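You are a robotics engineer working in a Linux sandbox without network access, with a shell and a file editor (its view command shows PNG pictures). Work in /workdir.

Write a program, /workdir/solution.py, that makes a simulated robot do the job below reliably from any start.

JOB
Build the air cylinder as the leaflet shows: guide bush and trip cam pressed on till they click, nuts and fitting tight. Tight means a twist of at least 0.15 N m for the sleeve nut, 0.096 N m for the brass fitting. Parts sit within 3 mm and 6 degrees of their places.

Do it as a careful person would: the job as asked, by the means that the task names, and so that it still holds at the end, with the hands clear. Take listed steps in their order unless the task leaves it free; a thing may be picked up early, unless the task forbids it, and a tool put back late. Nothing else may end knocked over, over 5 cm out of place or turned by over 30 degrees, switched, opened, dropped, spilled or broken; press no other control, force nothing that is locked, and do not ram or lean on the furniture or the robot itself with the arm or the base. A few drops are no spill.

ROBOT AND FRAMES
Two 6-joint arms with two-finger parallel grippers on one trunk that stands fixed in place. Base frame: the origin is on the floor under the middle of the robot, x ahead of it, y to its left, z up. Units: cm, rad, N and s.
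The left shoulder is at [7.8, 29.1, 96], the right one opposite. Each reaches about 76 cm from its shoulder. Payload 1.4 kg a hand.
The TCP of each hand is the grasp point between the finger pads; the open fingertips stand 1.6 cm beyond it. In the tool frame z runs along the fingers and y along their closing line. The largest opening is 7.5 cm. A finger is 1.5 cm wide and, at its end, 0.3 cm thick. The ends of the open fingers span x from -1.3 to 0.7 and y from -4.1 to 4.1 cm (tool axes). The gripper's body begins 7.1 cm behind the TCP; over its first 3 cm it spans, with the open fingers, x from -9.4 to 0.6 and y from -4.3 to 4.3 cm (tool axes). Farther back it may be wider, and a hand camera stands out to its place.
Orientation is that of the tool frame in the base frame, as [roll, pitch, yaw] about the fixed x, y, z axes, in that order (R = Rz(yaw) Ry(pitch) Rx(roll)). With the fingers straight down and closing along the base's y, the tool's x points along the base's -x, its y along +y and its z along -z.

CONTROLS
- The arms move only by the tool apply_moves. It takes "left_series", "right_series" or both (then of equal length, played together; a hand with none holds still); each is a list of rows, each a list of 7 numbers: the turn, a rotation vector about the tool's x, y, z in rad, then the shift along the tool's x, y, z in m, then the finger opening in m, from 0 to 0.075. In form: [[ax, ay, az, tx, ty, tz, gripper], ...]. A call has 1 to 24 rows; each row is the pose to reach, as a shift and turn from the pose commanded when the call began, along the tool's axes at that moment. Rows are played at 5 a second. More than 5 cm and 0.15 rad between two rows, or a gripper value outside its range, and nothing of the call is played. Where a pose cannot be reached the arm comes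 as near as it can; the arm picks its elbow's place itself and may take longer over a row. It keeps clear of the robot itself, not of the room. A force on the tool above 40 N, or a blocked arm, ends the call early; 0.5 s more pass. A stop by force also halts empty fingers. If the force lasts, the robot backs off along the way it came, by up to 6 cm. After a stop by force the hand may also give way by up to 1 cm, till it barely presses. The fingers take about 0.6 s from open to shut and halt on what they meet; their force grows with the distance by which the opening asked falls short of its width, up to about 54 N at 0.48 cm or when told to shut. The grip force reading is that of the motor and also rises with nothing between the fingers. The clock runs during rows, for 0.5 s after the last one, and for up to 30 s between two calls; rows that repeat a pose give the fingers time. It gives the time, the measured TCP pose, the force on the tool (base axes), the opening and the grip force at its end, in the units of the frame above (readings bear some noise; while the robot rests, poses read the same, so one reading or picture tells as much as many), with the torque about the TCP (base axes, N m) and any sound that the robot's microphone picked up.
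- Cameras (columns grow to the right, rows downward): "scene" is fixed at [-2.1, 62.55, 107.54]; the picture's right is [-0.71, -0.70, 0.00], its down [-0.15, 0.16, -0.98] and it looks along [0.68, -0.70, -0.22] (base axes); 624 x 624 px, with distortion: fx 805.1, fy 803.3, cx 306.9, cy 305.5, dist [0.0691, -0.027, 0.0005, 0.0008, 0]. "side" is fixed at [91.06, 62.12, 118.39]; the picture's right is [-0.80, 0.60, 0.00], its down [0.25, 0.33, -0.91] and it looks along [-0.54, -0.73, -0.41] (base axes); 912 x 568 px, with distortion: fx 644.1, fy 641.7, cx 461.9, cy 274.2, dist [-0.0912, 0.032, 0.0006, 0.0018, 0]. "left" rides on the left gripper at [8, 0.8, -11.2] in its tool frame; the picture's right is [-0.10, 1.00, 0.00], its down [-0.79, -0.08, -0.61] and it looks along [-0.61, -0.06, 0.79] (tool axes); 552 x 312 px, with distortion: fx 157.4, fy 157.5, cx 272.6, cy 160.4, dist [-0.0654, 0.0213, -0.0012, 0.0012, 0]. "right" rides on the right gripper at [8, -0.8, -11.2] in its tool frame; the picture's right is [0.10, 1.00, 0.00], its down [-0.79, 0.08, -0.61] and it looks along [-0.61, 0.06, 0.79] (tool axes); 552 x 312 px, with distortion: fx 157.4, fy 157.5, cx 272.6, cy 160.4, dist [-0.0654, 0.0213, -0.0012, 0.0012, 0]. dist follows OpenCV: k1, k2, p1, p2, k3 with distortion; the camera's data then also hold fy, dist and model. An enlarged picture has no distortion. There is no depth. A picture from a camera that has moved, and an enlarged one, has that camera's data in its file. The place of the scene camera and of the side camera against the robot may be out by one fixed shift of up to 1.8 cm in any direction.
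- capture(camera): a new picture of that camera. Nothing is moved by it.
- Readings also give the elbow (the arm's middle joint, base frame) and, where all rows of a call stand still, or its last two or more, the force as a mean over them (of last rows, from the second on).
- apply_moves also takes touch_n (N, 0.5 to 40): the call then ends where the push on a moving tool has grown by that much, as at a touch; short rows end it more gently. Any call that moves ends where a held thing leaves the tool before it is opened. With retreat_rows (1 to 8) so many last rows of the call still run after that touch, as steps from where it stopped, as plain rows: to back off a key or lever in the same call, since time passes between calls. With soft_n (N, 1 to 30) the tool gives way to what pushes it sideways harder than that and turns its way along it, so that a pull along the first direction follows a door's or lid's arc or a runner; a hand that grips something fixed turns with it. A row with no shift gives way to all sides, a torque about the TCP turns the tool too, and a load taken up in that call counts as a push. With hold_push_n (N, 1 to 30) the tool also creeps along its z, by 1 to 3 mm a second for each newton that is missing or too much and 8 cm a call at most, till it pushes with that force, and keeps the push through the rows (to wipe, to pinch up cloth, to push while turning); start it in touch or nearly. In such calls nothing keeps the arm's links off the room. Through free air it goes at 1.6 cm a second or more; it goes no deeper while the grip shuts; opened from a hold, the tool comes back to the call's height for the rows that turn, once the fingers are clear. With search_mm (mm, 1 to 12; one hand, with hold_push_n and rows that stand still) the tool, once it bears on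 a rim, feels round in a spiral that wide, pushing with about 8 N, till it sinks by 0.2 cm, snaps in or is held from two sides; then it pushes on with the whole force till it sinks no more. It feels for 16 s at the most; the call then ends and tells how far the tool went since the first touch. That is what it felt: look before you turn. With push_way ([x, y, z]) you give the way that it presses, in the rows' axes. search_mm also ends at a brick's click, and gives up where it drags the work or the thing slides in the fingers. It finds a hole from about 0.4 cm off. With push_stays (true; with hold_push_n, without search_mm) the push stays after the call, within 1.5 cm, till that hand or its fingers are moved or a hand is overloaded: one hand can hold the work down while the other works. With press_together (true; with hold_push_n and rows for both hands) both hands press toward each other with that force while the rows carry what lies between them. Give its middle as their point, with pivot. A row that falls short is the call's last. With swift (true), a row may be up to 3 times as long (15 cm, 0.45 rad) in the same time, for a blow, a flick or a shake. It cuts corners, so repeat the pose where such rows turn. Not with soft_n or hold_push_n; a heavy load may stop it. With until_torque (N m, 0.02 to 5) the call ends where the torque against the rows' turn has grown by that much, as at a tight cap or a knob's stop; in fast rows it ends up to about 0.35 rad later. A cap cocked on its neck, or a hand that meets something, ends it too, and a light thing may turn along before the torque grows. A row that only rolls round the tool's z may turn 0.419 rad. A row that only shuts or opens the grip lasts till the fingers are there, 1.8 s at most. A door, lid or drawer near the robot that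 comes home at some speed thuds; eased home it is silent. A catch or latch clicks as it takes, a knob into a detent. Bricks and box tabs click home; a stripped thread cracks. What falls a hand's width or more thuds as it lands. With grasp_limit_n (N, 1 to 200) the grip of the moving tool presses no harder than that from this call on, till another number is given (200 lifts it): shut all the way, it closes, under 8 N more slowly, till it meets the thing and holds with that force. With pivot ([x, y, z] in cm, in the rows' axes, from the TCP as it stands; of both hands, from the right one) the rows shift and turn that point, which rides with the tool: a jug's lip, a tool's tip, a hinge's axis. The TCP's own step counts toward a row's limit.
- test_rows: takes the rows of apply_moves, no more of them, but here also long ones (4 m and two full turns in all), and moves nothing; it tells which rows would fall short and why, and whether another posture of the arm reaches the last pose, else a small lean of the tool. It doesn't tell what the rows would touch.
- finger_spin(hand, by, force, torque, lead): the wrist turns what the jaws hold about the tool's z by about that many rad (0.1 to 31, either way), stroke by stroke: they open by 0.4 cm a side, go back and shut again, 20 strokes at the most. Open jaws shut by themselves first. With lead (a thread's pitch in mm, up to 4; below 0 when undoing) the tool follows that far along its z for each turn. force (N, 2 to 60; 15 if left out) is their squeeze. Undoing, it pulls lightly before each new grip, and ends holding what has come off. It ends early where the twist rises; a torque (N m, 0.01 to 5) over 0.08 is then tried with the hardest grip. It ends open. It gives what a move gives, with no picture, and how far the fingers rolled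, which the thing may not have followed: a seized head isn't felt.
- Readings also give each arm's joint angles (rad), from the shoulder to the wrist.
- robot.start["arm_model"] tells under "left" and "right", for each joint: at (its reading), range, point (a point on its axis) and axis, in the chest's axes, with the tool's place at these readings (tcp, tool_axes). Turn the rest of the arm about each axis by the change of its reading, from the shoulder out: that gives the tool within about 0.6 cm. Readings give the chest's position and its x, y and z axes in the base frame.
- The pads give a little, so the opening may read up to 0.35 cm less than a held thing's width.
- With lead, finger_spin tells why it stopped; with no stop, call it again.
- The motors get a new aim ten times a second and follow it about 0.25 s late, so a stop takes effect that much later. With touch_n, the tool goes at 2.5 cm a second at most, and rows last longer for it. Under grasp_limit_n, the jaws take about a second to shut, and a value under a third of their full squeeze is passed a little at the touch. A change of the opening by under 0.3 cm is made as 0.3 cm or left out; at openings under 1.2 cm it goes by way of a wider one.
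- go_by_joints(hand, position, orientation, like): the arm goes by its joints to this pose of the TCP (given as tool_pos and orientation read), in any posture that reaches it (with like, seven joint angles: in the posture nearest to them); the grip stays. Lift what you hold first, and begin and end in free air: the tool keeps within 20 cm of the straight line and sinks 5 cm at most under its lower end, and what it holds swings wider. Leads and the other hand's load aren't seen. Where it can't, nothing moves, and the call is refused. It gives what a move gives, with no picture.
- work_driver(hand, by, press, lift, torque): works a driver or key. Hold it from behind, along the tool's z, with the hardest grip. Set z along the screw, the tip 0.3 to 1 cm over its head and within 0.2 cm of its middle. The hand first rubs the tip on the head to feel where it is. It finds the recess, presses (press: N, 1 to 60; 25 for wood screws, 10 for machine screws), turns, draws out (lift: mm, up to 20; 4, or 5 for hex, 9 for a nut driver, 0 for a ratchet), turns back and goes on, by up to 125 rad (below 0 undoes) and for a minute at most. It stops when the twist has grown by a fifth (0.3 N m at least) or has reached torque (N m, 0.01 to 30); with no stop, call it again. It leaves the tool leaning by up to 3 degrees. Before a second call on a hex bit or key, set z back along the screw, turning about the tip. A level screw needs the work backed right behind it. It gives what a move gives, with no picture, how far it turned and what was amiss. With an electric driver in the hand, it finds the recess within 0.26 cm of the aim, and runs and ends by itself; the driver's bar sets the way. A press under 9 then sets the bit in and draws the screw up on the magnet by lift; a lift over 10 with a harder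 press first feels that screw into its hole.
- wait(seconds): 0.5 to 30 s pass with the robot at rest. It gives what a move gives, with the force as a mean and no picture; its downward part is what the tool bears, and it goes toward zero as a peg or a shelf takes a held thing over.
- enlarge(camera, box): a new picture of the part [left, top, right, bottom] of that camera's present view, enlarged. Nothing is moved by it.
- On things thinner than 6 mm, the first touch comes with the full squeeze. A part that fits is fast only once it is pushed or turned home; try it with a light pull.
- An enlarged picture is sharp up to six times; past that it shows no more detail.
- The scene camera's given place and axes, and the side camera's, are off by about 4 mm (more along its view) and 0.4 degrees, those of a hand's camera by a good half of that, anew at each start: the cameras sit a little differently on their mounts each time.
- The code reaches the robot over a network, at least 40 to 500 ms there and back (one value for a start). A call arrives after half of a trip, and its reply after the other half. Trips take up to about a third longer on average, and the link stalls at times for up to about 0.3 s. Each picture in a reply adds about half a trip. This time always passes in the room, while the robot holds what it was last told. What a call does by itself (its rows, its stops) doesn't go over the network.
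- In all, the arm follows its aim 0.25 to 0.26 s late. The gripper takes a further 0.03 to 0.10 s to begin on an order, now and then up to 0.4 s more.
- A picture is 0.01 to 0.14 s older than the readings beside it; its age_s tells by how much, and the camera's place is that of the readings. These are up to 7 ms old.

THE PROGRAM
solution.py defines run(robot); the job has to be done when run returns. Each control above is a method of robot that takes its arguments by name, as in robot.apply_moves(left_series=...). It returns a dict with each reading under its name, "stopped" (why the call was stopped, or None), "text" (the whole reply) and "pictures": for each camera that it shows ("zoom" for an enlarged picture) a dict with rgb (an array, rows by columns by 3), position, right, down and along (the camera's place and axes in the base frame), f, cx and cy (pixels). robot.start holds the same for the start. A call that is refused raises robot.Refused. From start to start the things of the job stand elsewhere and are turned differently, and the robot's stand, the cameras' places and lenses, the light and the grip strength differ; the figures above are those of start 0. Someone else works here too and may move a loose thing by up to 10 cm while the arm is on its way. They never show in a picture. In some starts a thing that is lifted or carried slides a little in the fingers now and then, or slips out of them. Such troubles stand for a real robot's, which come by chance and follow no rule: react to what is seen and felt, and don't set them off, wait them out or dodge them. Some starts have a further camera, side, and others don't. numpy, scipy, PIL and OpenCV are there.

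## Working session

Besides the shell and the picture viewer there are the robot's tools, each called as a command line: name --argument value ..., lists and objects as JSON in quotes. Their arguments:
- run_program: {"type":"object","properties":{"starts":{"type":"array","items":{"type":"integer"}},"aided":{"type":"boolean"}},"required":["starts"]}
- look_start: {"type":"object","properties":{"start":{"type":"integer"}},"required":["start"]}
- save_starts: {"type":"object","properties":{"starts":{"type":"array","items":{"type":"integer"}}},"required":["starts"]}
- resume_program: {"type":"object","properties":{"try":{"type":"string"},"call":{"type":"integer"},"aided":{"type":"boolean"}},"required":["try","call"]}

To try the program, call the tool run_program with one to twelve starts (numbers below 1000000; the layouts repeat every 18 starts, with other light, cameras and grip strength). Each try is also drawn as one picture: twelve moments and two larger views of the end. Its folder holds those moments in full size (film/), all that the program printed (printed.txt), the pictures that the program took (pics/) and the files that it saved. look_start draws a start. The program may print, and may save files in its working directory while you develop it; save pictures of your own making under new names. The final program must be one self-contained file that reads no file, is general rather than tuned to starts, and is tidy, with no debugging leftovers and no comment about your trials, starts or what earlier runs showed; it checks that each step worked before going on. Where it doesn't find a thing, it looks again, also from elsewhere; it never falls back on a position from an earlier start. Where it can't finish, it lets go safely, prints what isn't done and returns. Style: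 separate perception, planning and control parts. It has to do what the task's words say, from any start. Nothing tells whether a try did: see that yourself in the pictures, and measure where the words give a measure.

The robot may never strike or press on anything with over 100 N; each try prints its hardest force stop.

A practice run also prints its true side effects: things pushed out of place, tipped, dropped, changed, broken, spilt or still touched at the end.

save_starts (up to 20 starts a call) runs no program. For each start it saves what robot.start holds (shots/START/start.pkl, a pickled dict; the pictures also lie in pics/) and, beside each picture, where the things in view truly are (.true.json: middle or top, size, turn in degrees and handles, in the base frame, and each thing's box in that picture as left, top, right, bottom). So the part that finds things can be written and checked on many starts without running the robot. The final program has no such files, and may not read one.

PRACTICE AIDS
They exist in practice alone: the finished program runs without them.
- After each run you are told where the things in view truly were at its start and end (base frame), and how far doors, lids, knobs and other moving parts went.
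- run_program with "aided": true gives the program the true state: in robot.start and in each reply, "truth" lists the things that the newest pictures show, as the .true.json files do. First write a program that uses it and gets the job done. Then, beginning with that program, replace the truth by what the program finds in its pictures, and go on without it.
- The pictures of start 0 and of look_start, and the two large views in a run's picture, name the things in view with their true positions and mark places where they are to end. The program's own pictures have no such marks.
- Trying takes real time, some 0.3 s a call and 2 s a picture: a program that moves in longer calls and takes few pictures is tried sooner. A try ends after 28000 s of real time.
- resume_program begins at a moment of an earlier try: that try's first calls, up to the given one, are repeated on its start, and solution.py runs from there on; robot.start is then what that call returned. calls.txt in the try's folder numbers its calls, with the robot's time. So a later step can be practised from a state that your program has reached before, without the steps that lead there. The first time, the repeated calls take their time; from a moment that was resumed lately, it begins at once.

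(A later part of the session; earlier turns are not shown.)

```bash
cd /workdir && cat src/70_arm.py src/75_eyes.py src/87_fastening.py
```

```text
# =============================================================================================
# Control: the arms
# =============================================================================================

class Setback(Exception):
    """A step did not go as planned."""


class Arm:
    """Moves one arm, and knows from its readings where it is.

    read_pose is the tool's pose in the base frame as last read, and angles are those of its links. held
    is the Part in its fingers, held_pose that part's pose in the tool frame, and good_grip tells whether
    it may be put in like that. stop tells why the last move ended early, and shunned lists the poses of
    the tool in which something has failed.
    """

    ROWS_PER_CALL, BACKLASH, STIFFNESS = 22, 0.0018, np.array([255, 255, 185, 14, 14, 14])

    def __init__(self, rig, side, kit_origin):
        start = rig.robot.start
        self.rig, self.side = rig, side
        self.chain = Chain(start["arm_model"][side], np.array(start["chest position"], float))
        self.kinematics, self.angles = Kinematics(self.chain, kit_origin), np.zeros(6)
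        self.take_readings()
        self.command, self.asked_opening, self.trim = self.read_pose, self.opening, np.zeros(6)
        self.mount = self.given_mount = inverse(self.read_pose) @ camera_pose(start["pictures"][side])
        self.body = ArmBody(self.kinematics, np.copysign(0.8, self.chain.base[1]))
        self.held, self.held_pose, self.good_grip = None, np.eye(4), True
        self.stop, self.shunned = "", []

    def reading(self, name):
        return self.rig.readings[f"{self.side}_{name}"]

    def follow(self, pose):
        """Notes that the motors have gone to a pose of the tool. The first link trails its motor by some backlash."""
        angles = self.chain.angles(pose)
        angles[0] += np.clip(self.angles[0] - angles[0], -self.BACKLASH, self.BACKLASH)
        self.read_pose, self.angles = pose, angles

    def take_readings(self):
        self.follow(frame(self.reading("tool_pos"), Rotation.from_euler("xyz", self.reading("orientation")).as_matrix()))

    @property
    def pose(self):
        return self.kinematics.pose(self.angles)

    @property
    def opening(self):
        return self.reading("grip_width")

    @property
    def load(self):
        return placed(self.held_pose, self.held.kind.clouds) if self.held else []

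    def bodies(self):
        return self.body.hand_bodies(self.pose, self.opening) + self.body.limb_bodies(self.angles)

    def play(self, commands, openings=None, **options):
        """Plays commanded poses of the base frame. Tells whether all were played."""
        openings = [self.asked_opening] * len(commands) if openings is None else openings
        for first in range(0, len(commands), self.ROWS_PER_CALL):
            batch, start = list(zip(commands, openings))[first:first + self.ROWS_PER_CALL], self.command
            steps = [(inverse(start) @ command, opening) for command, opening in batch]
            rows = [[*rotation_vector(step[:3, :3]), *step[:3, 3] / 100, min(opening, FULL_OPENING) / 100]
                    for step, opening in steps]
            reply = self.rig.call("apply_moves", **{f"{self.side}_series": np.array(rows).tolist()}, **options)
            for self.command, self.asked_opening in batch:
                self.follow(self.command)
            self.take_readings()
            self.stop = reply["stopped"] or next((key for key in reply if "out of reach" in key), "")
            if "row's line" in self.stop:
                self.command = min(line_of_poses(start, self.command, 0.02, 0.1),
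                                   key=lambda pose: norm(pose[:3, 3] - self.reading("tool_pos")))
            elif self.stop:
                self.command, self.trim = self.read_pose, np.zeros(6)
            self.check_load()
            if self.stop:
                return False
        return True

    def check_load(self):
        part = self.held
        if part and "left the tool" in self.stop:
            self.rig.call("wait", seconds=1.5)
        if part and self.opening < 0.2:
            self.held, part.losses = None, part.losses + 1
            raise Setback(f"the {part.kind.name} slipped out of the fingers")

    def command_for(self, pose):
        angles = self.kinematics.angles(pose)
        if self.chain.leeway(angles) < -0.05:
            raise Setback(f"the {self.side} arm cannot reach there")
        return self.chain.pose(angles + self.trim)

    def sweep(self, corners):
        """Goes through the corners of a way in joint space, easing in and out of each leg."""
        commands = []
        for a, b in zip(corners, corners[1:]):
            poses = [self.chain.pose(angles) for angles in np.linspace(a, b, 9)]
            steps = np.array([difference(p, q) for p, q in zip(poses, poses[1:])])
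            rows = 8 * max(np.linalg.norm(steps[:, :3], axis=1).max() / 4.0,
                           np.linalg.norm(steps[:, 3:], axis=1).max() / 0.135, np.abs(b - a).max() / 8 / 0.2)
            speeds = np.minimum(1, 0.45 * np.minimum(np.arange(1, rows + 3), np.arange(1, rows + 3)[::-1]))
            shares = np.cumsum(speeds) / speeds.sum() if rows > 0.4 else [1.0]
            commands += [self.chain.pose(a + (b - a) * share) for share in shares]
        return self.play(commands)

    def travel(self, goal_angles, obstacles):
        """Takes the arm through free air to a posture."""
        def clearance(angles):
            clouds = self.body.clouds(angles, self.opening, self.load)
            return min(obstacles.clearance(clouds, 5.0, -1.0), self.chain.outreach(angles) - 1)

        corners = PathFinder(clearance, self.chain.low + 0.06, self.chain.high - 0.06, self.angles, goal_angles).path()
        if corners is None:
            raise Setback(f"no free way for the {self.side} arm")
        self.trim = np.zeros(6)
        if not self.sweep([self.chain.angles(self.command), *corners[1:]]):
            raise Setback(f"the {self.side} arm was stopped on its way")
        lag = difference(self.read_pose, self.command)
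        note("travel", self.side, len(corners), "q", self.angles, "lag", lag)
        if norm(lag[:3]) > 0.3 or norm(lag[3:]) > 0.015:
            self.command = self.read_pose

    def commands_through(self, goals, step, turn_step):
        """Commands that take the tool in straight lines through poses of the kit frame."""
        corners = [self.command, *map(self.command_for, goals)]
        return [pose for a, b in zip(corners, corners[1:]) for pose in line_of_poses(a, b, step, turn_step)]

    def glide(self, *goals, step=1.0, turn_step=0.1, **options):
        return self.play(self.commands_through(goals, step, turn_step), **options)

    def settle(self, goal, tolerance, point=(0, 0, 0)):
        """Trims the command till a point of the tool frame is within tolerance (along x, y and z) of
        where it is with the tool at the goal. Each try comes from above, so that the joints' friction
        acts as it will on the way down."""
        for gain in (0.9, 0.65, 0.5, 0.4, 0.4):
            miss = transform(goal, point) - transform(self.pose, point)
            note("settle", self.side, miss)
            if norm(miss / tolerance) < 1:
                break
            self.trim += self.kinematics.angles(shifted(goal, gain * miss)) - self.kinematics.angles(goal)
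            if not self.glide(*(shifted(goal, Z_AXIS * rise) for rise in (0.5, 0.5, 0.25, 0))):
                break

    def bear_down(self, point, forces):
        """Pushes straight down at a point that the hand touches, with one force after the other, until
        a click is heard. Each soft joint is sent as far beyond its angle as its load will bend it back."""
        rest, clicks = self.chain.angles(self.command), self.rig.clicks
        points, axes, _ = self.kinematics.links(self.angles)
        bends, borne = -np.cross(axes, point - points)[:, 2] / 100 / self.STIFFNESS, 0
        for force in forces:
            ramp = [*np.arange(borne, force, 2.0), force, force, force]
            played, borne = self.play([self.chain.pose(rest + bends * push) for push in ramp]), force
            note("bear", force, "F", self.reading("wrist_force"), "T", self.reading("torque"), "at", self.pose[:3, 3], self.rig.clicks, trace_truth(BUSH, frame(point), self), trace_truth(CAM, frame(point), self))
            if not played or self.rig.clicks > clicks:
                break
        self.play(line_of_poses(self.command, self.chain.pose(rest), 0.7, 0.04))

    def open(self, opening):
        """Sets the opening of the fingers. Tells whether they got that far apart."""
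        if abs(opening - self.asked_opening) > 0.05:
            self.play([self.command], [opening])
        return self.opening > opening - 0.2

    def shut(self, squeeze, width, way=(), opening=0.0, **options):
        """Grips, after going a way of commands at an opening. Tells whether the fingers met about a width."""
        self.play([*way, (way or [self.command])[-1]], [opening] * len(way) + [0], grasp_limit_n=squeeze, **options)
        if self.opening > width + 0.15:
            self.play([self.command] * 3, [0] * 3)
        note("grip", "width %.2f of %.2f" % (self.opening, width), "force", self.reading("gripper_force"))
        return -0.5 < self.opening - width < 0.7


class Rig:
    """The robot with its two arms and its latest readings. clicks counts the parts that have been
    heard to click home, less those that popped out again."""

    def __init__(self, robot, kit_origin):
        self.robot, self.readings, self.clicks = robot, dict(robot.start), 0
        self.arms = [Arm(self, side, kit_origin) for side in ("left", "right")]

    def call(self, control, **arguments):
        try:
            reply = getattr(self.robot, control)(**arguments)
        except self.robot.Refused as refusal:
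            raise Setback(f"{control} was refused: {refusal}") from refusal
        self.readings.update(reply)
        heard = str(reply.get("heard"))
        self.clicks += ("snap" in heard or "click" in heard) - ("pop" in heard)
        trace_call(self, control, arguments, reply)
        return reply

    def other(self, arm):
        return self.arms[1 - self.arms.index(arm)]

    def holder(self):
        return next((arm for arm in self.arms if arm.held), None)


# =============================================================================================
# Control: taking pictures
# =============================================================================================

def box_around(view, points):
    """The smallest sharp enlargement of a view that holds the points."""
    pixels = view.project(points)
    low, high = pixels.min(0), pixels.max(0)
    half = view.size * np.clip(((high - low) / view.size).max(), 1 / 6, 1) / 2
    middle = np.clip((low + high) / 2, half, view.size - half)
    return np.r_[middle - half, middle + half]


def tiles(view, points, zoom, most):
    """A few enlargements that together hold most of the points that a view shows."""
    pixels = view.project(points[~hidden_by(view.blockers, points, view.eye)])
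    pixels, half = pixels[view.shows(pixels)], view.size / zoom / 2
    middles, boxes = np.clip(pixels, half, view.size - half), []
    while len(boxes) < most and len(pixels) > 0.04 * len(points):
        holds = (np.abs(pixels - middles[:, None]) < 0.94 * half).all(2)
        best = int(np.argmax(holds.sum(1)))
        boxes.append(np.r_[middles[best] - half, middles[best] + half])
        pixels = pixels[~holds[best]]
    return boxes


class Eyes:
    """Takes pictures and gives them as views posed in the kit frame."""

    GOOD_SHARE = 0.42
    LANDMARKS = np.vstack([shape.edge_points(Z_AXIS * 50, 2.0)[0] for shape in (PATTERN, FIXTURE)])

    def __init__(self, rig, scene):
        self.rig, self.scene, self.fixed = rig, scene, {}

    def picture(self, camera, box=None):
        """A picture of a camera, or of a box in its view. A hand's picture also tells where the arm has crept to."""
        if box is None:
            picture = self.rig.call("capture", camera=camera)["pictures"][camera]
        else:
            picture = self.rig.call("enlarge", camera=camera, box=[int(round(edge)) for edge in box])["pictures"]["zoom"]
        for arm in self.rig.arms:
            if arm.side == camera:
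                arm.follow(camera_pose(picture) @ inverse(arm.given_mount))
        return picture

    def enlarge(self, view, box):
        return View(view.camera, self.picture(view.camera, box), view.pose, view.blockers)

    def robot_bodies(self):
        return [body for arm in self.rig.arms for body in arm.bodies()]

    def calibrate_mount(self, arm):
        """Finds how the hand's camera sits against the fingers."""
        layout, pictures, openings = View(arm.side, self.rig.robot.start["pictures"][arm.side], arm.mount), [], []
        for opening in (FULL_OPENING, 5.0, 2.0):
            arm.open(opening)
            half = arm.opening / 2 + 1.2
            box = box_around(layout, [(0, side * half, z) for side in (-1, 1) for z in (-2, 2.6)])
            pictures.append(self.picture(arm.side, box))
            openings.append(arm.opening)
        arm.mount = fit_mount(pictures, openings, arm.mount).pose

    def find_pose(self, views, information, doubt, **bodies):
        """Fits the camera of views; where it may be far off, from several first guesses."""
        guess = views[0].pose
        if doubt > 1.6:
            fits = []
            for shift in ((0, 0, 0), (2, 0, 0), (-2, 0, 0), (0, 2, 0), (0, -2, 0)):
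                views[0].pose = shifted(guess, shift)
                aimed = aim_at_mat(views[0], 0.12) if bodies.get("carried") else views[0].pose
                fits.append(fit_camera(views[:1], aimed, information, narrowing(2.0, 0.15), **bodies))
                if sum(fit.share > max(0.55, fits[-1].share - 0.02) for fit in fits) > 1:
                    break
            guess, doubt = max(fits, key=lambda fit: fit.share).pose, 0.4
        fit = fit_camera(views, guess, information, narrowing(max(doubt, 0.3), 0.07), **bodies)
        for enough, looseness, tolerance in ((0.55, 9, max(2 * doubt, 0.7)), (0.48, 100, 1.5)):
            if fit.share < enough:
                loose = fit_camera(views, guess, information / looseness, narrowing(tolerance, 0.07), **bodies)
                fit = loose if loose.share > fit.share + 0.05 * np.log10(looseness) else fit
        return fit

    def steady_views(self, arm, choose_boxes, blockers):
        """A hand camera's whole picture and the enlargements that choose_boxes(view) asks for, all from one place."""
        for _ in range(2):
            picture, first_pose = self.picture(arm.side), arm.pose
            wide = View(arm.side, picture, first_pose @ arm.mount, blockers)
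            views = [wide] + [self.enlarge(wide, box) for box in choose_boxes(wide)]
            if norm((arm.pose - first_pose)[:3, 3]) < 0.06 or len(views) > 3:
                break
        return views

    def from_hand(self, arm, choose_boxes):
        """Views of a hand's camera, as steady_views gives them. The arm's kinematics learn from them."""
        own = finger_bodies(np.eye(4), arm.opening) + [(PALM, np.eye(4))]
        load = [(arm.held.kind.shape, arm.held_pose)] if arm.held else []
        others = self.rig.other(arm).bodies()
        views = self.steady_views(arm, choose_boxes, others + [(shape, arm.pose @ place) for shape, place in own])

        angles, camera = arm.angles, arm.pose @ arm.mount
        lever = np.eye(6)
        lever[:3, 3:] = -cross_matrix(camera[:3, 3] - arm.pose[:3, 3])
        covariance = lever @ arm.kinematics.uncertainty(angles) @ lever.T
        doubt = 2.5 * Fit(camera, covariance, 0, 0).spread_at(camera[:3, 3] * [1, 1, 0] + 10 * camera[:3, 2] * [1, 1, 0])
        views[0].pose, views[0].blockers = camera, others
        fit = self.find_pose(views, np.linalg.inv(covariance), doubt, **self.scene.landmarks_and_occluders(),
                             carried=[(shape, inverse(arm.mount) @ place) for shape, place in own + load])
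        note("hand", arm.side, "doubt %.2f share %.2f found %d" % (doubt, fit.share, fit.found), difference(fit.pose, camera))
        if fit.share > self.GOOD_SHARE and fit.found > 40:
            back = np.linalg.inv(lever)
            arm.kinematics.learn(angles, fit.pose @ inverse(arm.mount), back @ fit.covariance @ back.T)
        tool = arm.pose
        for view in views:
            view.pose, view.blockers = tool @ arm.mount, others + [(shape, tool @ place) for shape, place in own]
        return views

    def overview(self, camera, kit_origin, area):
        """A fixed camera's views of an area; none while its pose cannot be found from them."""
        picture, known = self.picture(camera), self.fixed.get(camera)
        given = shifted(camera_pose(picture), -kit_origin)
        wide = View(camera, picture, known.pose if known else given, self.robot_bodies())
        views = [wide] + [self.enlarge(wide, box) for box in tiles(wide, area, 2.2, 3)]
        if not known:
            fit = self.find_pose(views, stiffness(2.5, 0.01), 3.0)
            note("fixed", camera, "share %.2f found %d" % (fit.share, fit.found), difference(fit.pose, given))
            if fit.share < self.GOOD_SHARE or fit.found < 150:
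                return []
            for view in views:
                view.pose = fit.pose
            self.fixed[camera] = wide
        return views

    def from_fixed(self, points):
        """Enlarged views of points from those fixed cameras that see some of them."""
        views, blockers = [], self.robot_bodies()
        for wide in self.fixed.values():
            wide.blockers = blockers
            if (wide.shows(wide.project(points)) & ~hidden_by(blockers, points, wide.eye)).mean() > 0.15:
                views.append(self.enlarge(wide, box_around(wide, points)))
        return views

    def on(self, arm, points):
        """Views of points, from an arm's hand and from the fixed cameras. High over the mat, the hand's camera
        also takes a closer look at the fixture, to be sure of its own place."""
        def choose_boxes(wide):
            boxes = [box_around(wide, points)] if wide.shows(wide.project(points)).any() else []
            return boxes + tiles(wide, self.LANDMARKS, 3, int(points[:, 2].mean() > 8))

        return self.from_hand(arm, choose_boxes) + self.from_fixed(points)


# =============================================================================================
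# Control: pressing and screwing
# =============================================================================================

class Wrench:
    """A hand that screws a part on, stroke by stroke.

    height is how far the part should still be above its place, and turned how far the fingers have
    taken it round.
    """

    STRAY = 0.5

    def __init__(self, stroke, part):
        self.stroke, self.part, self.arm = stroke, part, stroke.hold.arm
        shift = part.pose[:3, 3] - part.place.pose[:3, 3]
        self.centre = part.place.pose[:3, 3] + np.clip(shift, -0.1, 0.1) * [1, 1, 0]
        self.seated_tool = shifted(stroke.hold.tool, self.centre - stroke.hold.station.pose[:3, 3])
        self.height = float(np.clip(shift[2], 0, part.place.travel))
        self.loose, self.angle, self.turned = self.height > part.place.travel - 0.15, 0.0, 0.0

    def tool(self, angle, push=0.0):
        return turned(shifted(self.seated_tool, Z_AXIS * (self.height - push)), rotation(Z_AXIS * angle), self.centre)

    def arc(self, end, step, push=0.0):
        """Poses on the way round to an angle, a step apart; closer where the joints would else be too fast to follow."""
        angles = np.linspace(self.angle, end, 40)
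        joints = self.arm.kinematics.rough_angles(np.array([self.tool(angle) for angle in angles]))[:, :4]
        way = np.cumsum(np.r_[0, np.maximum(1.3 * np.abs(np.diff(joints, axis=0)).max(1), np.abs(np.diff(angles)))])
        angles = np.interp(np.linspace(0, way[-1], int(way[-1] / step) + 2), way, angles)
        return [self.tool(angle, push) for angle in angles[1:-1]] + [self.tool(end)]

    def measure_angle(self):
        middle = (self.stroke.start + self.stroke.end) / 2
        self.angle = middle + difference(self.arm.pose, self.tool(middle))[5]

    def regrip(self, angle):
        """Opens the fingers, swings to an angle and grips. That is done gently while the part may still come off its
        thread, step by step if the hand has strayed in the last stroke, and else in one go."""
        arm, stroke, gently = self.arm, self.stroke, self.loose and self.turned < 1.5
        if gently or norm(difference(arm.pose, self.tool(self.angle))[:3]) > self.STRAY:
            arm.open(stroke.opening)
            if self.turned or not gently:
                arm.glide(*self.arc(angle, 0.1))
                arm.settle(self.tool(angle), (0.12, 0.12, 0.15))
            gripped = arm.shut(20 if gently else HARDEST, stroke.hold.width)
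        else:
            way = [arm.command, *arm.commands_through(self.arc(angle, 0.25), 3.0, 0.3)]
            gripped = arm.shut(HARDEST, stroke.hold.width, way + way[-1:] * 4, stroke.opening, swift=True)
        self.measure_angle()
        if not gripped or arm.opening > stroke.hold.width + 0.2:
            raise Setback(f"the fingers did not close on the {self.part.kind.name}")

    def turn(self, start, torque, most=np.inf):
        """Makes one stroke from an angle, of at most so much. Gives its length and whether the torque ended it."""
        self.regrip(start)
        start, push = self.angle, 0.25 if self.loose and self.turned < 4 else 0.12
        self.arm.glide(*self.arc(max(self.stroke.end, start - most), 0.135, push), turn_step=0.149, until_torque=torque)
        self.measure_angle()
        length, stop = max(0.0, start - self.angle), self.arm.stop
        self.turned, self.height = self.turned + length, max(0.0, self.height - length * PITCH / (2 * np.pi))
        note("turn", "%.2f total %.1f height %.2f" % (length, self.turned, self.height), "limit %.2f" % torque, bool(stop), "off", difference(self.arm.pose, self.tool(self.angle))[:3], "F", self.arm.reading("wrist_force"), "T", self.arm.reading("torque"), trace_truth(self.part.kind, self.part.pose, self.arm))
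        if stop and "torque" not in stop and "out of reach" not in stop:
            raise Setback(f"a stroke on the {self.part.kind.name} was stopped")
        return length, "torque" in stop

    def let_go(self):
        self.arm.open(self.stroke.opening)
        self.arm.glide(*self.arc(0.0, 0.135), turn_step=0.149)


class Fastener:
    """Presses and screws home the parts that rest in their places."""

    STRADDLE, SHORT, GUARD_TORQUE, EARLY = 1.5, 0.08, 0.12, 0.45

    def __init__(self, rig, scene, handler, inspector):
        self.rig, self.scene, self.handler, self.inspector = rig, scene, handler, inspector

    def see_in_place(self, hold, part):
        """Finds a part from over a hold. One that isn't fast yet, and has left its place, is loose again."""
        place = part.place
        poses = [part.pose] + [pose for pose in (place.rest, place.pose) if abs(pose[2, 3] - part.pose[2, 3]) > 0.3]
        if part.fast:
            self.inspector.look(hold.arm, part, poses)
            return
        part.place = None
        self.handler.see_under(hold, part, poses)
        if place.misfit(part.pose) > 2:
            raise Setback(f"the {part.kind.name} has left its place")
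        part.place = place

    def press(self, part):
        """Presses a part down, harder and harder, till it clicks."""
        hold, clicks = pressing_hold(part.place, self.rig.arms, self.scene.bodies(part)), self.rig.clicks
        if not hold:
            raise Setback(f"no hand can press the {part.kind.name}")
        with self.handler.visit(hold) as arm:
            self.see_in_place(hold, part)
            tool = shifted(hold.tool, (part.pose - hold.station.pose)[:3, 3])
            top = part.pose[:3, 3] + Z_AXIS * part.kind.height / 2
            self.handler.reach(hold, tool, (0.07, 0.07, 0.15))
            arm.open(self.STRADDLE if part.kind is BUSH else 0.3)
            arm.glide(shifted(tool, -Z_AXIS * 0.35), step=0.2)
            arm.bear_down(top, (14, 18, 22, 26, 30))
            arm.glide(tool)
            if self.rig.clicks <= clicks:
                raise Setback(f"the {part.kind.name} does not click")
        part.pose, part.fast = part.place.pose, True
        self.see_in_place(hold, part)

    @contextlib.contextmanager
    def wrench_on(self, part):
        """Puts a hand round a threaded part; afterwards takes it off and sees the part."""
        height = np.clip(part.pose[2, 3] - part.place.pose[2, 3], 0.15, part.place.travel)
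        stroke = best_stroke(part.place, height, self.rig.arms, self.scene.bodies(part))
        if not stroke:
            raise Setback(f"no hand can turn the {part.kind.name}")
        note("STROKE", describe(stroke.hold), "%.2f %.2f" % (stroke.start, stroke.end))
        with self.handler.visit(stroke.hold):
            self.see_in_place(stroke.hold, part)
            wrench = Wrench(stroke, part)
            self.handler.reach(stroke.hold, wrench.tool(0.0), (0.1, 0.1, 0.15))
            try:
                yield wrench
            finally:
                wrench.let_go()
                part.pose = shifted(part.place.pose, Z_AXIS * wrench.height)
        self.see_in_place(stroke.hold, part)

    @staticmethod
    def check_height(part, most):
        if part.pose[2, 3] - part.place.pose[2, 3] > most:
            raise Setback(f"the {part.kind.name} has not gone down")
        part.fast = True

    def run_down(self, part):
        """Screws a nut on till it is about to bear, since one that bears alone would tip the cap."""
        with self.wrench_on(part) as wrench:
            early_stops = 0
            while wrench.height > self.SHORT + 0.005 and early_stops < 3:
                length, stopped = wrench.turn(wrench.stroke.start, self.GUARD_TORQUE * (1 + early_stops / 2),
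                                              (wrench.height - self.SHORT) * 2 * np.pi / PITCH)
                if stopped and wrench.height < 0.2:
                    break
                early_stops = early_stops + 1 if length < self.EARLY else 0
        self.check_height(part, 0.25)

    def tighten(self, part):
        """Screws a part on till the twist stops two strokes running. Gives how far it went.

        Where no stop comes though the part must be down, the fingers slip first, and less twist is asked.
        """
        with self.wrench_on(part) as wrench:
            stroke, stops, slipped = wrench.stroke, 0, 0
            enough = (wrench.height / PITCH + 1) * 2 * np.pi
            for _ in range(int(enough / (stroke.start - stroke.end)) + 12):
                start = max(stroke.end + 0.8, (stroke.start + stroke.end) / 2) if stops else stroke.start
                torque = part.place.twist * (2.2, 1.6, 1.15)[min(slipped // 2, 2)]
                length, stopped = wrench.turn(min(start, stroke.start), torque)
                slipped += wrench.turned > enough and not stopped
                stops = stops + 1 if stopped and length < self.EARLY else int(stopped)
                if stops == 2:
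                    break
            else:
                raise Setback(f"the {part.kind.name} does not get tight")
        self.check_height(part, 0.17)
        return wrench.turned
```

```bash
cd /workdir; cat /tmp/cmp.log; ps aux --sort=-%cpu | head -6; free -m
```

```text
Counter({('lying', 0.15): 522, ('lying', 0.25): 285, ('held', 0.15): 151, ('held', 0.1): 122, ('held', 0.3): 106, ('held', 0.25): 100, ('held', 0.6): 64, ('guide', 0.1): 53, ('lying', 0.45): 33, ('lying', 0.08): 10})
USER       PID %CPU %MEM    VSZ   RSS TTY      STAT START   TIME COMMAND
root         1  0.4  0.3  66044 14440 ?        S<Ll Dec24   4:05 /process_api --firecracker-init --addr 0.0.0.0:2024 --max-ws-buffer-size 32768 --block-local-connections --log-vsock-port 5002 --control-vsock-port 5001 --listen-vsock-port 2024 --tcp-readiness-only --auth-required
               total        used        free      shared  buff/cache   available
Mem:            3984         639        2237          13        1375        3345
Swap:              0           0           0
```

```bash
cd /workdir && cat src/50_kinematics.py src/55_paths.py src/58_viewpoints.py
```

```text
# =============================================================================================
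# Planning: the arms' kinematics
# =============================================================================================

class Chain:
    """Nominal kinematics of one arm in the base frame.

    Its six angles are azimuth, shoulder, elbow, wrist pitch, wrist yaw and roll; the last two are
    zero when the tool lies in the arm's plane with its x toward the robot.
    """

    def __init__(self, model, chest):
        foot, shoulder, _, elbow, wrist, on_yaw, on_roll = np.array(model["point"], float)
        at, axes = np.array(model["at"], float), np.array(model["axis"], float)
        radial = unit((shoulder - foot) * [1, 1, 0])
        self.base = chest + [foot[0], foot[1], shoulder[2]]
        self.offset = (shoulder - foot) @ radial
        self.upper, self.fore = norm(elbow - shoulder), norm(wrist - elbow)
        self.crank = at[1] + at[3] - np.arctan2((wrist - elbow) @ radial, (wrist - elbow)[2])
        hub = on_roll + axes[6] * ((on_yaw - on_roll) @ axes[6])
        self.neck = norm(hub - wrist)
        self.tcp = np.array(model["tool_axes"], float) @ (np.array(model["tcp"], float) - hub)
        limits = np.array(model["range"], float)[[0, 1, 3, 4, 5, 6]]
        limits[0] = sorted(limits[0] * np.sign(axes[0][2]))
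        limits[4] -= limits[4].mean()
        limits[2, 0] = self.crank + 0.3
        self.low, self.high = limits.T

    def links(self, angles):
        """A point on each joint's axis, these axes, and the tool's pose."""
        radial, lateral = heading(angles[0]), heading(angles[0] + np.pi / 2)
        leans = np.cumsum(angles[1:4]) - [0, self.crank, 0]
        ways = np.outer(np.sin(leans), radial) + np.outer(np.cos(leans), Z_AXIS)
        shoulder = self.base + self.offset * radial
        elbow, wrist, hub = shoulder + np.cumsum(ways * [[self.upper], [self.fore], [self.neck]], 0)
        inward = cross(lateral, ways[2])
        axes = np.array([inward, lateral, ways[2]]).T @ rotation(X_AXIS * angles[4]) @ rotation(Z_AXIS * angles[5])
        return (np.array([self.base, shoulder, elbow, wrist, hub, hub]),
                np.array([Z_AXIS, lateral, lateral, lateral, inward, axes[:, 2]]), frame(hub + axes @ self.tcp, axes))

    def pose(self, angles):
        return self.links(angles)[2]

    def outreach(self, angles):
        """How far the wrist's hub is ahead of the first joint's axis, behind which the arm would swing round."""
        return self.offset + np.sin(np.cumsum(angles[1:4]) - [0, self.crank, 0]) @ [self.upper, self.fore, self.neck]

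    def angles(self, poses):
        """The angles for one or many tool poses, whatever the limits; beyond reach the elbow's is negative."""
        x, y, z = poses[..., :3, 0], poses[..., :3, 1], poses[..., :3, 2]
        hub = poses[..., :3, 3] - poses[..., :3, :3] @ self.tcp - self.base
        azimuth = np.arctan2(hub[..., 1], hub[..., 0])
        cos, sin = np.cos(azimuth), np.sin(azimuth)
        pitch = np.arctan2(z[..., 0] * cos + z[..., 1] * sin, z[..., 2]) % (2 * np.pi)
        yaw = np.arcsin(np.clip(z[..., 0] * sin - z[..., 1] * cos, -1, 1))
        inward = np.stack([np.cos(pitch) * cos, np.cos(pitch) * sin, -np.sin(pitch)], -1)
        roll = np.arctan2(-(y * inward).sum(-1), (x * inward).sum(-1))
        out = np.hypot(hub[..., 0], hub[..., 1]) - self.offset - self.neck * np.sin(pitch)
        up = hub[..., 2] - self.neck * np.cos(pitch)
        cosine = (out * out + up * up - self.upper ** 2 - self.fore ** 2) / (2 * self.upper * self.fore)
        bend = np.arccos(np.clip(cosine, -1, 1))
        shoulder = np.arctan2(out, up) - np.arctan2(self.fore * np.sin(bend), self.upper + self.fore * np.cos(bend))
        elbow = bend + self.crank
        return np.stack([azimuth, shoulder, np.where(cosine < 1, elbow, -cosine), pitch - shoulder - elbow, yaw, roll], -1)

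    def leeway(self, angles):
        """How far the angles are from their limits."""
        return np.minimum(angles - self.low, self.high - angles).min(-1)


class Kinematics:
    """Where an arm's tool truly is in the kit frame, learnt from what the hand's camera sees.

    Each joint has four errors: an offset, a sag under the hand's weight, a play that this weight takes
    up, and a fault of scale. Then come a shift and turn of the arm's base and of the tool, and a shortfall
    that grows as the elbow straightens, the more so the larger the wrist's offset is. What the last sighting
    leaves unexplained is kept as a local correction that fades with the distance from that posture.

    The arm is of no use with its elbow straighter than least_elbow, and short of steady_elbow it
    strays while it grips something fixed.
    """

    SPREADS = np.r_[0.02, 0.02, 0.02, 0.07, 0.05, 0.04, 0, 2e-4, 2e-4, 1e-3, 1e-3, 1e-3, 0, 0, 0, 0.005, 0.005, 0.005,
                    [0.01] * 6, 2.5, 2.5, 1.5, 0.006, 0.012, 0.012, 0.1, 0.1, 0.1, 0.003, 0.003, 0.003, 0.015]
    SLACK = np.diag(np.r_[[0.05] * 3, [0.002] * 3] ** 2)
    HAND_CENTRE, USUAL_ANGLES, FADE = (-3.5, 0, -12), (0, 0.5, 1.3, 1.0, 0, 0), 0.6

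    def __init__(self, chain, kit_origin):
        self.chain, self.kit_origin = chain, kit_origin
        self.errors, self.covariance = np.zeros_like(self.SPREADS), np.diag(self.SPREADS ** 2)
        self.sightings = []
        self.local_angles, self.local_error = np.zeros(6), np.zeros(6)
        self._apply_errors()

    def _apply_errors(self):
        base = self.chain.base
        self.base = moved(frame(base - self.kit_origin), self.errors[24:30]) @ frame(-base)
        self.tool = moved(np.eye(4), self.errors[30:36])
        self.shortfall = 9 * self.errors[3] ** 2 + self.errors[36]
        self.least_elbow = self.chain.crank + (max(self.shortfall, 0) / 6.45) ** 0.25 + 0.11
        self.steady_elbow = self.chain.crank + np.sqrt(abs(self.errors[3]) / 0.2)

    def _factors(self, angles):
        """What the joints' errors are multiplied by in a posture."""
        points, axes, pose = self.chain.links(angles)
        arms = transform(pose, self.HAND_CENTRE) - points
        levers = axes[:, 1] * arms[:, 0] - axes[:, 0] * arms[:, 1]
        return np.concatenate([np.ones(6), levers, np.tanh(levers), angles - self.USUAL_ANGLES])

    def _bias(self, angles):
        return (self.errors[:24] * self._factors(angles)).reshape(4, 6).sum(0)

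    def _stretch(self, angles):
        """What the shortfall is multiplied by in a posture, as a motion of the tool."""
        bend = max(angles[2] - self.chain.crank, 0.28)
        lean = angles[1] + bend / 2
        return -np.r_[np.sin(lean) * heading(angles[0]) + np.cos(lean) * Z_AXIS, 0, 0, 0] / bend ** 2

    def _local(self, angles):
        return self.local_error * np.exp(-np.sum((angles - self.local_angles) ** 2) / self.FADE ** 2)

    def links(self, angles):
        """As Chain.links, for read angles, in the kit frame."""
        points, axes, pose = self.chain.links(angles + self._bias(angles))
        pose = shifted(self.base @ pose @ self.tool, self.shortfall * self._stretch(angles)[:3])
        return transform(self.base, points), axes @ self.base[:3, :3].T, pose

    def pose(self, angles):
        return moved(self.links(angles)[2], self._local(angles))

    def rough_angles(self, poses):
        return self.chain.angles(inverse(self.base) @ poses @ inverse(self.tool)) - self.errors[:6]

    def angles(self, pose):
        """The angles to be read when the tool is truly at a pose."""
        angles = self.rough_angles(pose)
        for _ in range(3):
            aim = moved(pose, -self._local(angles) - self.shortfall * self._stretch(angles))
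            angles = self.rough_angles(aim) + self.errors[:6] - self._bias(angles)
        return angles

    def leeway(self, angles):
        return np.min([self.chain.leeway(angles), self.chain.leeway(angles + self.errors[:6]) + 0.02,
                       angles[..., 2] - self.least_elbow], 0)

    def _jacobian(self, angles):
        points, axes, pose = self.links(angles)
        joints = np.c_[np.cross(axes, pose[:3, 3] - points), axes].T
        base = np.eye(6)
        base[:3, 3:] = -cross_matrix(pose[:3, 3] - points[0])
        return pose, np.c_[np.tile(joints, 4) * self._factors(angles), base, np.kron(np.eye(2), pose[:3, :3]),
                           self._stretch(angles)]

    def uncertainty(self, angles):
        jacobian = self._jacobian(angles)[1]
        return jacobian @ self.covariance @ jacobian.T + self.SLACK

    def learn(self, angles, pose, covariance):
        """Takes in that the tool was seen at a pose while the joints read these angles."""
        others = [seen for seen in self.sightings if np.abs(seen[0] - angles).max() > 0.08]
        self.sightings = others[-50:] + [(angles, pose, np.linalg.inv(covariance + self.SLACK))]
        for _ in range(3 if len(self.sightings) < 4 else 1):
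            information, pull = np.eye(len(self.errors)), -self.errors / np.maximum(self.SPREADS, 1e-9)
            for seen_angles, seen_pose, weight in self.sightings:
                expected, jacobian = self._jacobian(seen_angles)
                jacobian, miss = jacobian * self.SPREADS, difference(seen_pose, expected)
                weight = weight / max(1.0, np.sqrt(miss @ weight @ miss / 50)) if len(self.sightings) > 5 else weight
                information += jacobian.T @ weight @ jacobian
                pull += jacobian.T @ weight @ miss
            self.errors = self.errors + self.SPREADS * np.linalg.solve(information, pull)
            self.covariance = np.linalg.inv(information) * np.outer(self.SPREADS, self.SPREADS)
            self._apply_errors()
        self.local_angles, self.local_error = angles, difference(pose, self.links(angles)[2])


def tool_axes(azimuth, tilt):
    """Tool orientation with a level closing line, whose fingers lean by tilt from straight down toward azimuth."""
    return rotation(Z_AXIS * azimuth) @ rotation(Y_AXIS * (np.pi - tilt))


# =============================================================================================
# Planning: clearance and paths
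# =============================================================================================

class Obstacles:
    """Bodies, given as (shape, pose), that a moving arm has to keep clear of."""

    def __init__(self, bodies):
        self.bodies, self.planes, boxes = bodies, [], []
        for shape, pose in bodies:
            for hull in shape.hulls:
                normals, corners = hull.normals @ pose[:3, :3].T, transform(pose, hull.corners)
                self.planes.append(np.c_[normals, hull.offsets - normals @ pose[:3, 3]].astype(np.float32))
                boxes.append((corners.min(0), corners.max(0)))
        self.low, self.high = np.array(boxes).transpose(1, 0, 2)

    def clearance(self, clouds, enough=2.0, hopeless=0.0):
        """The least gap to clouds of balls, each given as (4 x n centres, radius), up to enough."""
        for centres, radius in clouds:
            gaps = np.maximum(self.low - centres[:3].max(1), centres[:3].min(1) - self.high).max(1) - radius
            for index in np.argsort(gaps):
                if gaps[index] >= enough or enough < hopeless:
                    break
                enough = min(enough, float((self.planes[index] @ centres).max(0).min()) - radius)
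        return enough


class ArmBody:
    """The room that one arm takes up."""

    FINGER_CLOUDS = {side: [(cloud([p for p in finger.skin(0.3) if p[2] > -2.4]), 0.0),
                            (cloud([p for p in finger.skin(0.75) if p[2] < -2.2]), 0.2)]
                     for side, finger in FINGERS.items()}
    PALM_CLOUD = (cloud([p for p in PALM.skin(0.75) if p[2] > -10.9]), 0.2)
    MOTOR_CLOUD = (cloud([(-4.4, 0, z) for z in (-11, -13, -15, -17)]), 3.1)
    OWN_BODY = Obstacles([(TRUNK, np.eye(4))])

    def __init__(self, kinematics, camera_offset):
        self.kinematics, self.camera_arm = kinematics, camera_arm_shape(camera_offset)
        self.palm_clouds = [self.PALM_CLOUD, (cloud(self.camera_arm.skin(0.75)), 0.35), self.MOTOR_CLOUD]

    @classmethod
    def finger_clouds(cls, pose, opening):
        fingers = [placed(pose @ frame((0, side * opening / 2, 0)), clouds)
                   for side, clouds in cls.FINGER_CLOUDS.items()]
        return list(itertools.chain(*zip(*fingers)))

    def hand_clouds(self, pose, opening):
        return self.finger_clouds(pose, opening) + placed(pose, self.palm_clouds)

    def clears_trunk(self, pose, opening):
        """Whether the robot, which goes by its readings, will take the hand to be clear of its trunk at a pose."""
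        read_pose = self.kinematics.chain.pose(self.kinematics.angles(pose))
        return self.OWN_BODY.clearance(self.hand_clouds(read_pose, opening), 0.7) > 0.6

    @staticmethod
    def limbs(points, axes):
        """Start, end and radius of the upper arm, the forearm, the neck and the wrist's motor."""
        return [(points[1], points[2], 4.2), (points[2], points[3], 3.6), (points[3], points[4] - 4 * axes[4], 3.6),
                (points[4] - 3 * axes[4], points[4] - 6.2 * axes[4], 3.6)]

    def clouds(self, angles, opening, load=(), pose=None):
        """The moving part of the arm; load holds clouds in the tool frame."""
        points, axes, rough_pose = self.kinematics.links(angles)
        pose = rough_pose if pose is None else pose
        limbs = np.vstack([np.linspace(start, end, int(norm(end - start) / 3) + 2)
                           for start, end, _ in self.limbs(points, axes)[1:]])
        return [*self.hand_clouds(pose, opening), *placed(pose, load), (cloud(limbs), 3.8)]

    def hand_bodies(self, pose, opening):
        return [*finger_bodies(pose, opening), (PALM, pose), (self.camera_arm, pose)]

    def limb_bodies(self, angles):
        shape = Shape()
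        for limb in self.limbs(*self.kinematics.links(angles)[:2]):
            shape.add_limb(*limb)
        return [(shape, np.eye(4))]


class PathFinder:
    """Finds a way through joint space that keeps well clear, but for where it starts and ends."""

    LEVERS, MARGIN = np.array([55, 55, 45, 26, 19, 14]), 2.5

    def __init__(self, clearance, low, high, start, goal):
        self.clearance, self.low, self.high, self.ends = clearance, low, high, np.array([start, goal])
        self.end_gaps = np.array([clearance(start), clearance(goal)])
        self.random, self.caution = np.random.default_rng(0), 1.0

    def length(self, a, b):
        return np.linalg.norm((b - a) * self.LEVERS, axis=-1)

    def margin(self, angles):
        least = np.minimum(self.end_gaps - 0.05, 0.8 * self.caution * self.end_gaps)
        return min(self.caution * self.MARGIN, *(least + 0.08 * self.caution * self.length(self.ends, angles)))

    def reach(self, a, b):
        """The share of the straight way from a to b that is free."""
        length, done, share = self.length(a, b) + 1e-6, 0.0, 0.0
        while True:
            angles = a + (b - a) * share
            gap, margin = self.clearance(angles), self.margin(angles)
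            if gap < margin:
                return done
            if share == 1:
                return 1.0
            done, share = share, min(1.0, share + max(0.6, gap - 0.6 * margin) / length)

    def path(self):
        """Corners of the way, or None."""
        for self.caution in (1.0, 0.6, 0.35):
            corners = self._explore(*self.ends)
            if corners is not None:
                return self._shorten(corners)
        return None

    def _explore(self, start, goal):
        if self.reach(start, goal) == 1:
            return [start, goal]
        trees = [[[start]], [[goal]]]
        for attempt in range(200):
            spread = min(0.25 + 0.01 * attempt, 1.0)
            aim = start + (goal - start) * self.random.uniform() + self.random.normal(size=6) * spread
            aim, ends = np.clip(aim - [0, 0.25, 0, 0, 0, 0], self.low, self.high), [None, None]
            for index in (attempt % 2, 1 - attempt % 2):
                branch = trees[index][int(np.argmin(self.length(np.array([b[-1] for b in trees[index]]), aim)))]
                share = self.reach(branch[-1], aim)
                aim = branch[-1] + (aim - branch[-1]) * share
                ends[index] = branch + [aim]
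                if share > 0:
                    trees[index].append(ends[index])
            if share == 1:
                return ends[0] + ends[1][-2::-1]
        return None

    def _shorten(self, corners):
        for _ in range(3):
            points = [corners[0]] + [p for a, b in zip(corners, corners[1:]) for p in ((a + b) / 2, b)]
            corners, index = [points[-1]], len(points) - 1
            while index > 0:
                index = next(i for i in range(index) if i == index - 1 or self.reach(points[i], points[index]) == 1)
                corners.append(points[index])
        return corners[::-1]


def leeway_cost(leeway):
    """Grows as a posture nears the joints' limits, and is endless at them."""
    return np.where(leeway > 0.05, 4 * np.maximum(0.25 - leeway, 0), np.inf)


def viewpoint(body, mount, points, distance, direction, obstacles, occluders):
    """A free posture from which a hand's camera sees most points past its fingers, along about a direction; or None."""
    axes = np.array([tool_axes(azimuth, tilt) for azimuth in np.radians(np.arange(0, 360, 15))
                     for tilt in (-0.3, 0, 0.2, 0.4, 0.6, 0.9)])
    rays = unit([(x, y, 1) for x, y in ((0, -0.25), (0, -0.6), (-0.7, -0.6), (0.7, -0.6), (-0.7, -0.2), (0.7, -0.2))])
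    stretches = np.array([0.85, 1.0, 1.2, 1.5])
    which, ray, stretch = np.indices((len(axes), len(rays), len(stretches))).reshape(3, -1)
    directions = np.einsum("nij,nj->ni", axes[which], rays[ray] @ mount[:3, :3].T)
    eyes = points.mean(0) - directions * distance * stretches[stretch, None]
    poses = np.tile(np.eye(4), (len(which), 1, 1))
    poses[:, :3, :3], poses[:, :3, 3] = axes[which], eyes - axes[which] @ mount[:3, 3]
    angles = body.kinematics.rough_angles(poses)
    costs = (1.5 * np.linalg.norm(directions - unit(direction), axis=1) + np.abs(np.log(stretches[stretch]))
             + 0.15 * np.abs(rays[ray, 0]) + leeway_cost(body.kinematics.leeway(angles) - 0.03))
    least, best = np.inf, None
    for index in np.argsort(costs)[:600]:
        if costs[index] >= least:
            break
        hidden = hidden_by(occluders, points, eyes[index]).mean()
        if (hidden < 0.5 and costs[index] + 3 * hidden < least
                and obstacles.clearance(body.clouds(angles[index], FULL_OPENING), 3.1, 3.0) > 3.0):
            least, best = costs[index] + 3 * hidden, angles[index]
    return best


def parking_angles(body, eyes, area):
    """A posture away from the work that hides little of the area from these places."""
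    outward = np.sign(body.kinematics.chain.base[1])

    def cost(angles):
        bodies = body.hand_bodies(body.kinematics.pose(angles), FULL_OPENING) + body.limb_bodies(angles)
        return sum(hidden_by(bodies, area, eye).mean() for eye in eyes) + 0.05 * (abs(angles[0]) - angles[1])

    return min((np.array([outward * azimuth, shoulder, elbow, 1.2, 0, 0]) for azimuth in (0.2, 0.7, 1.3)
                for shoulder, elbow in ((-0.5, 1.9), (-0.8, 1.7), (-0.4, 1.1))), key=cost)
```

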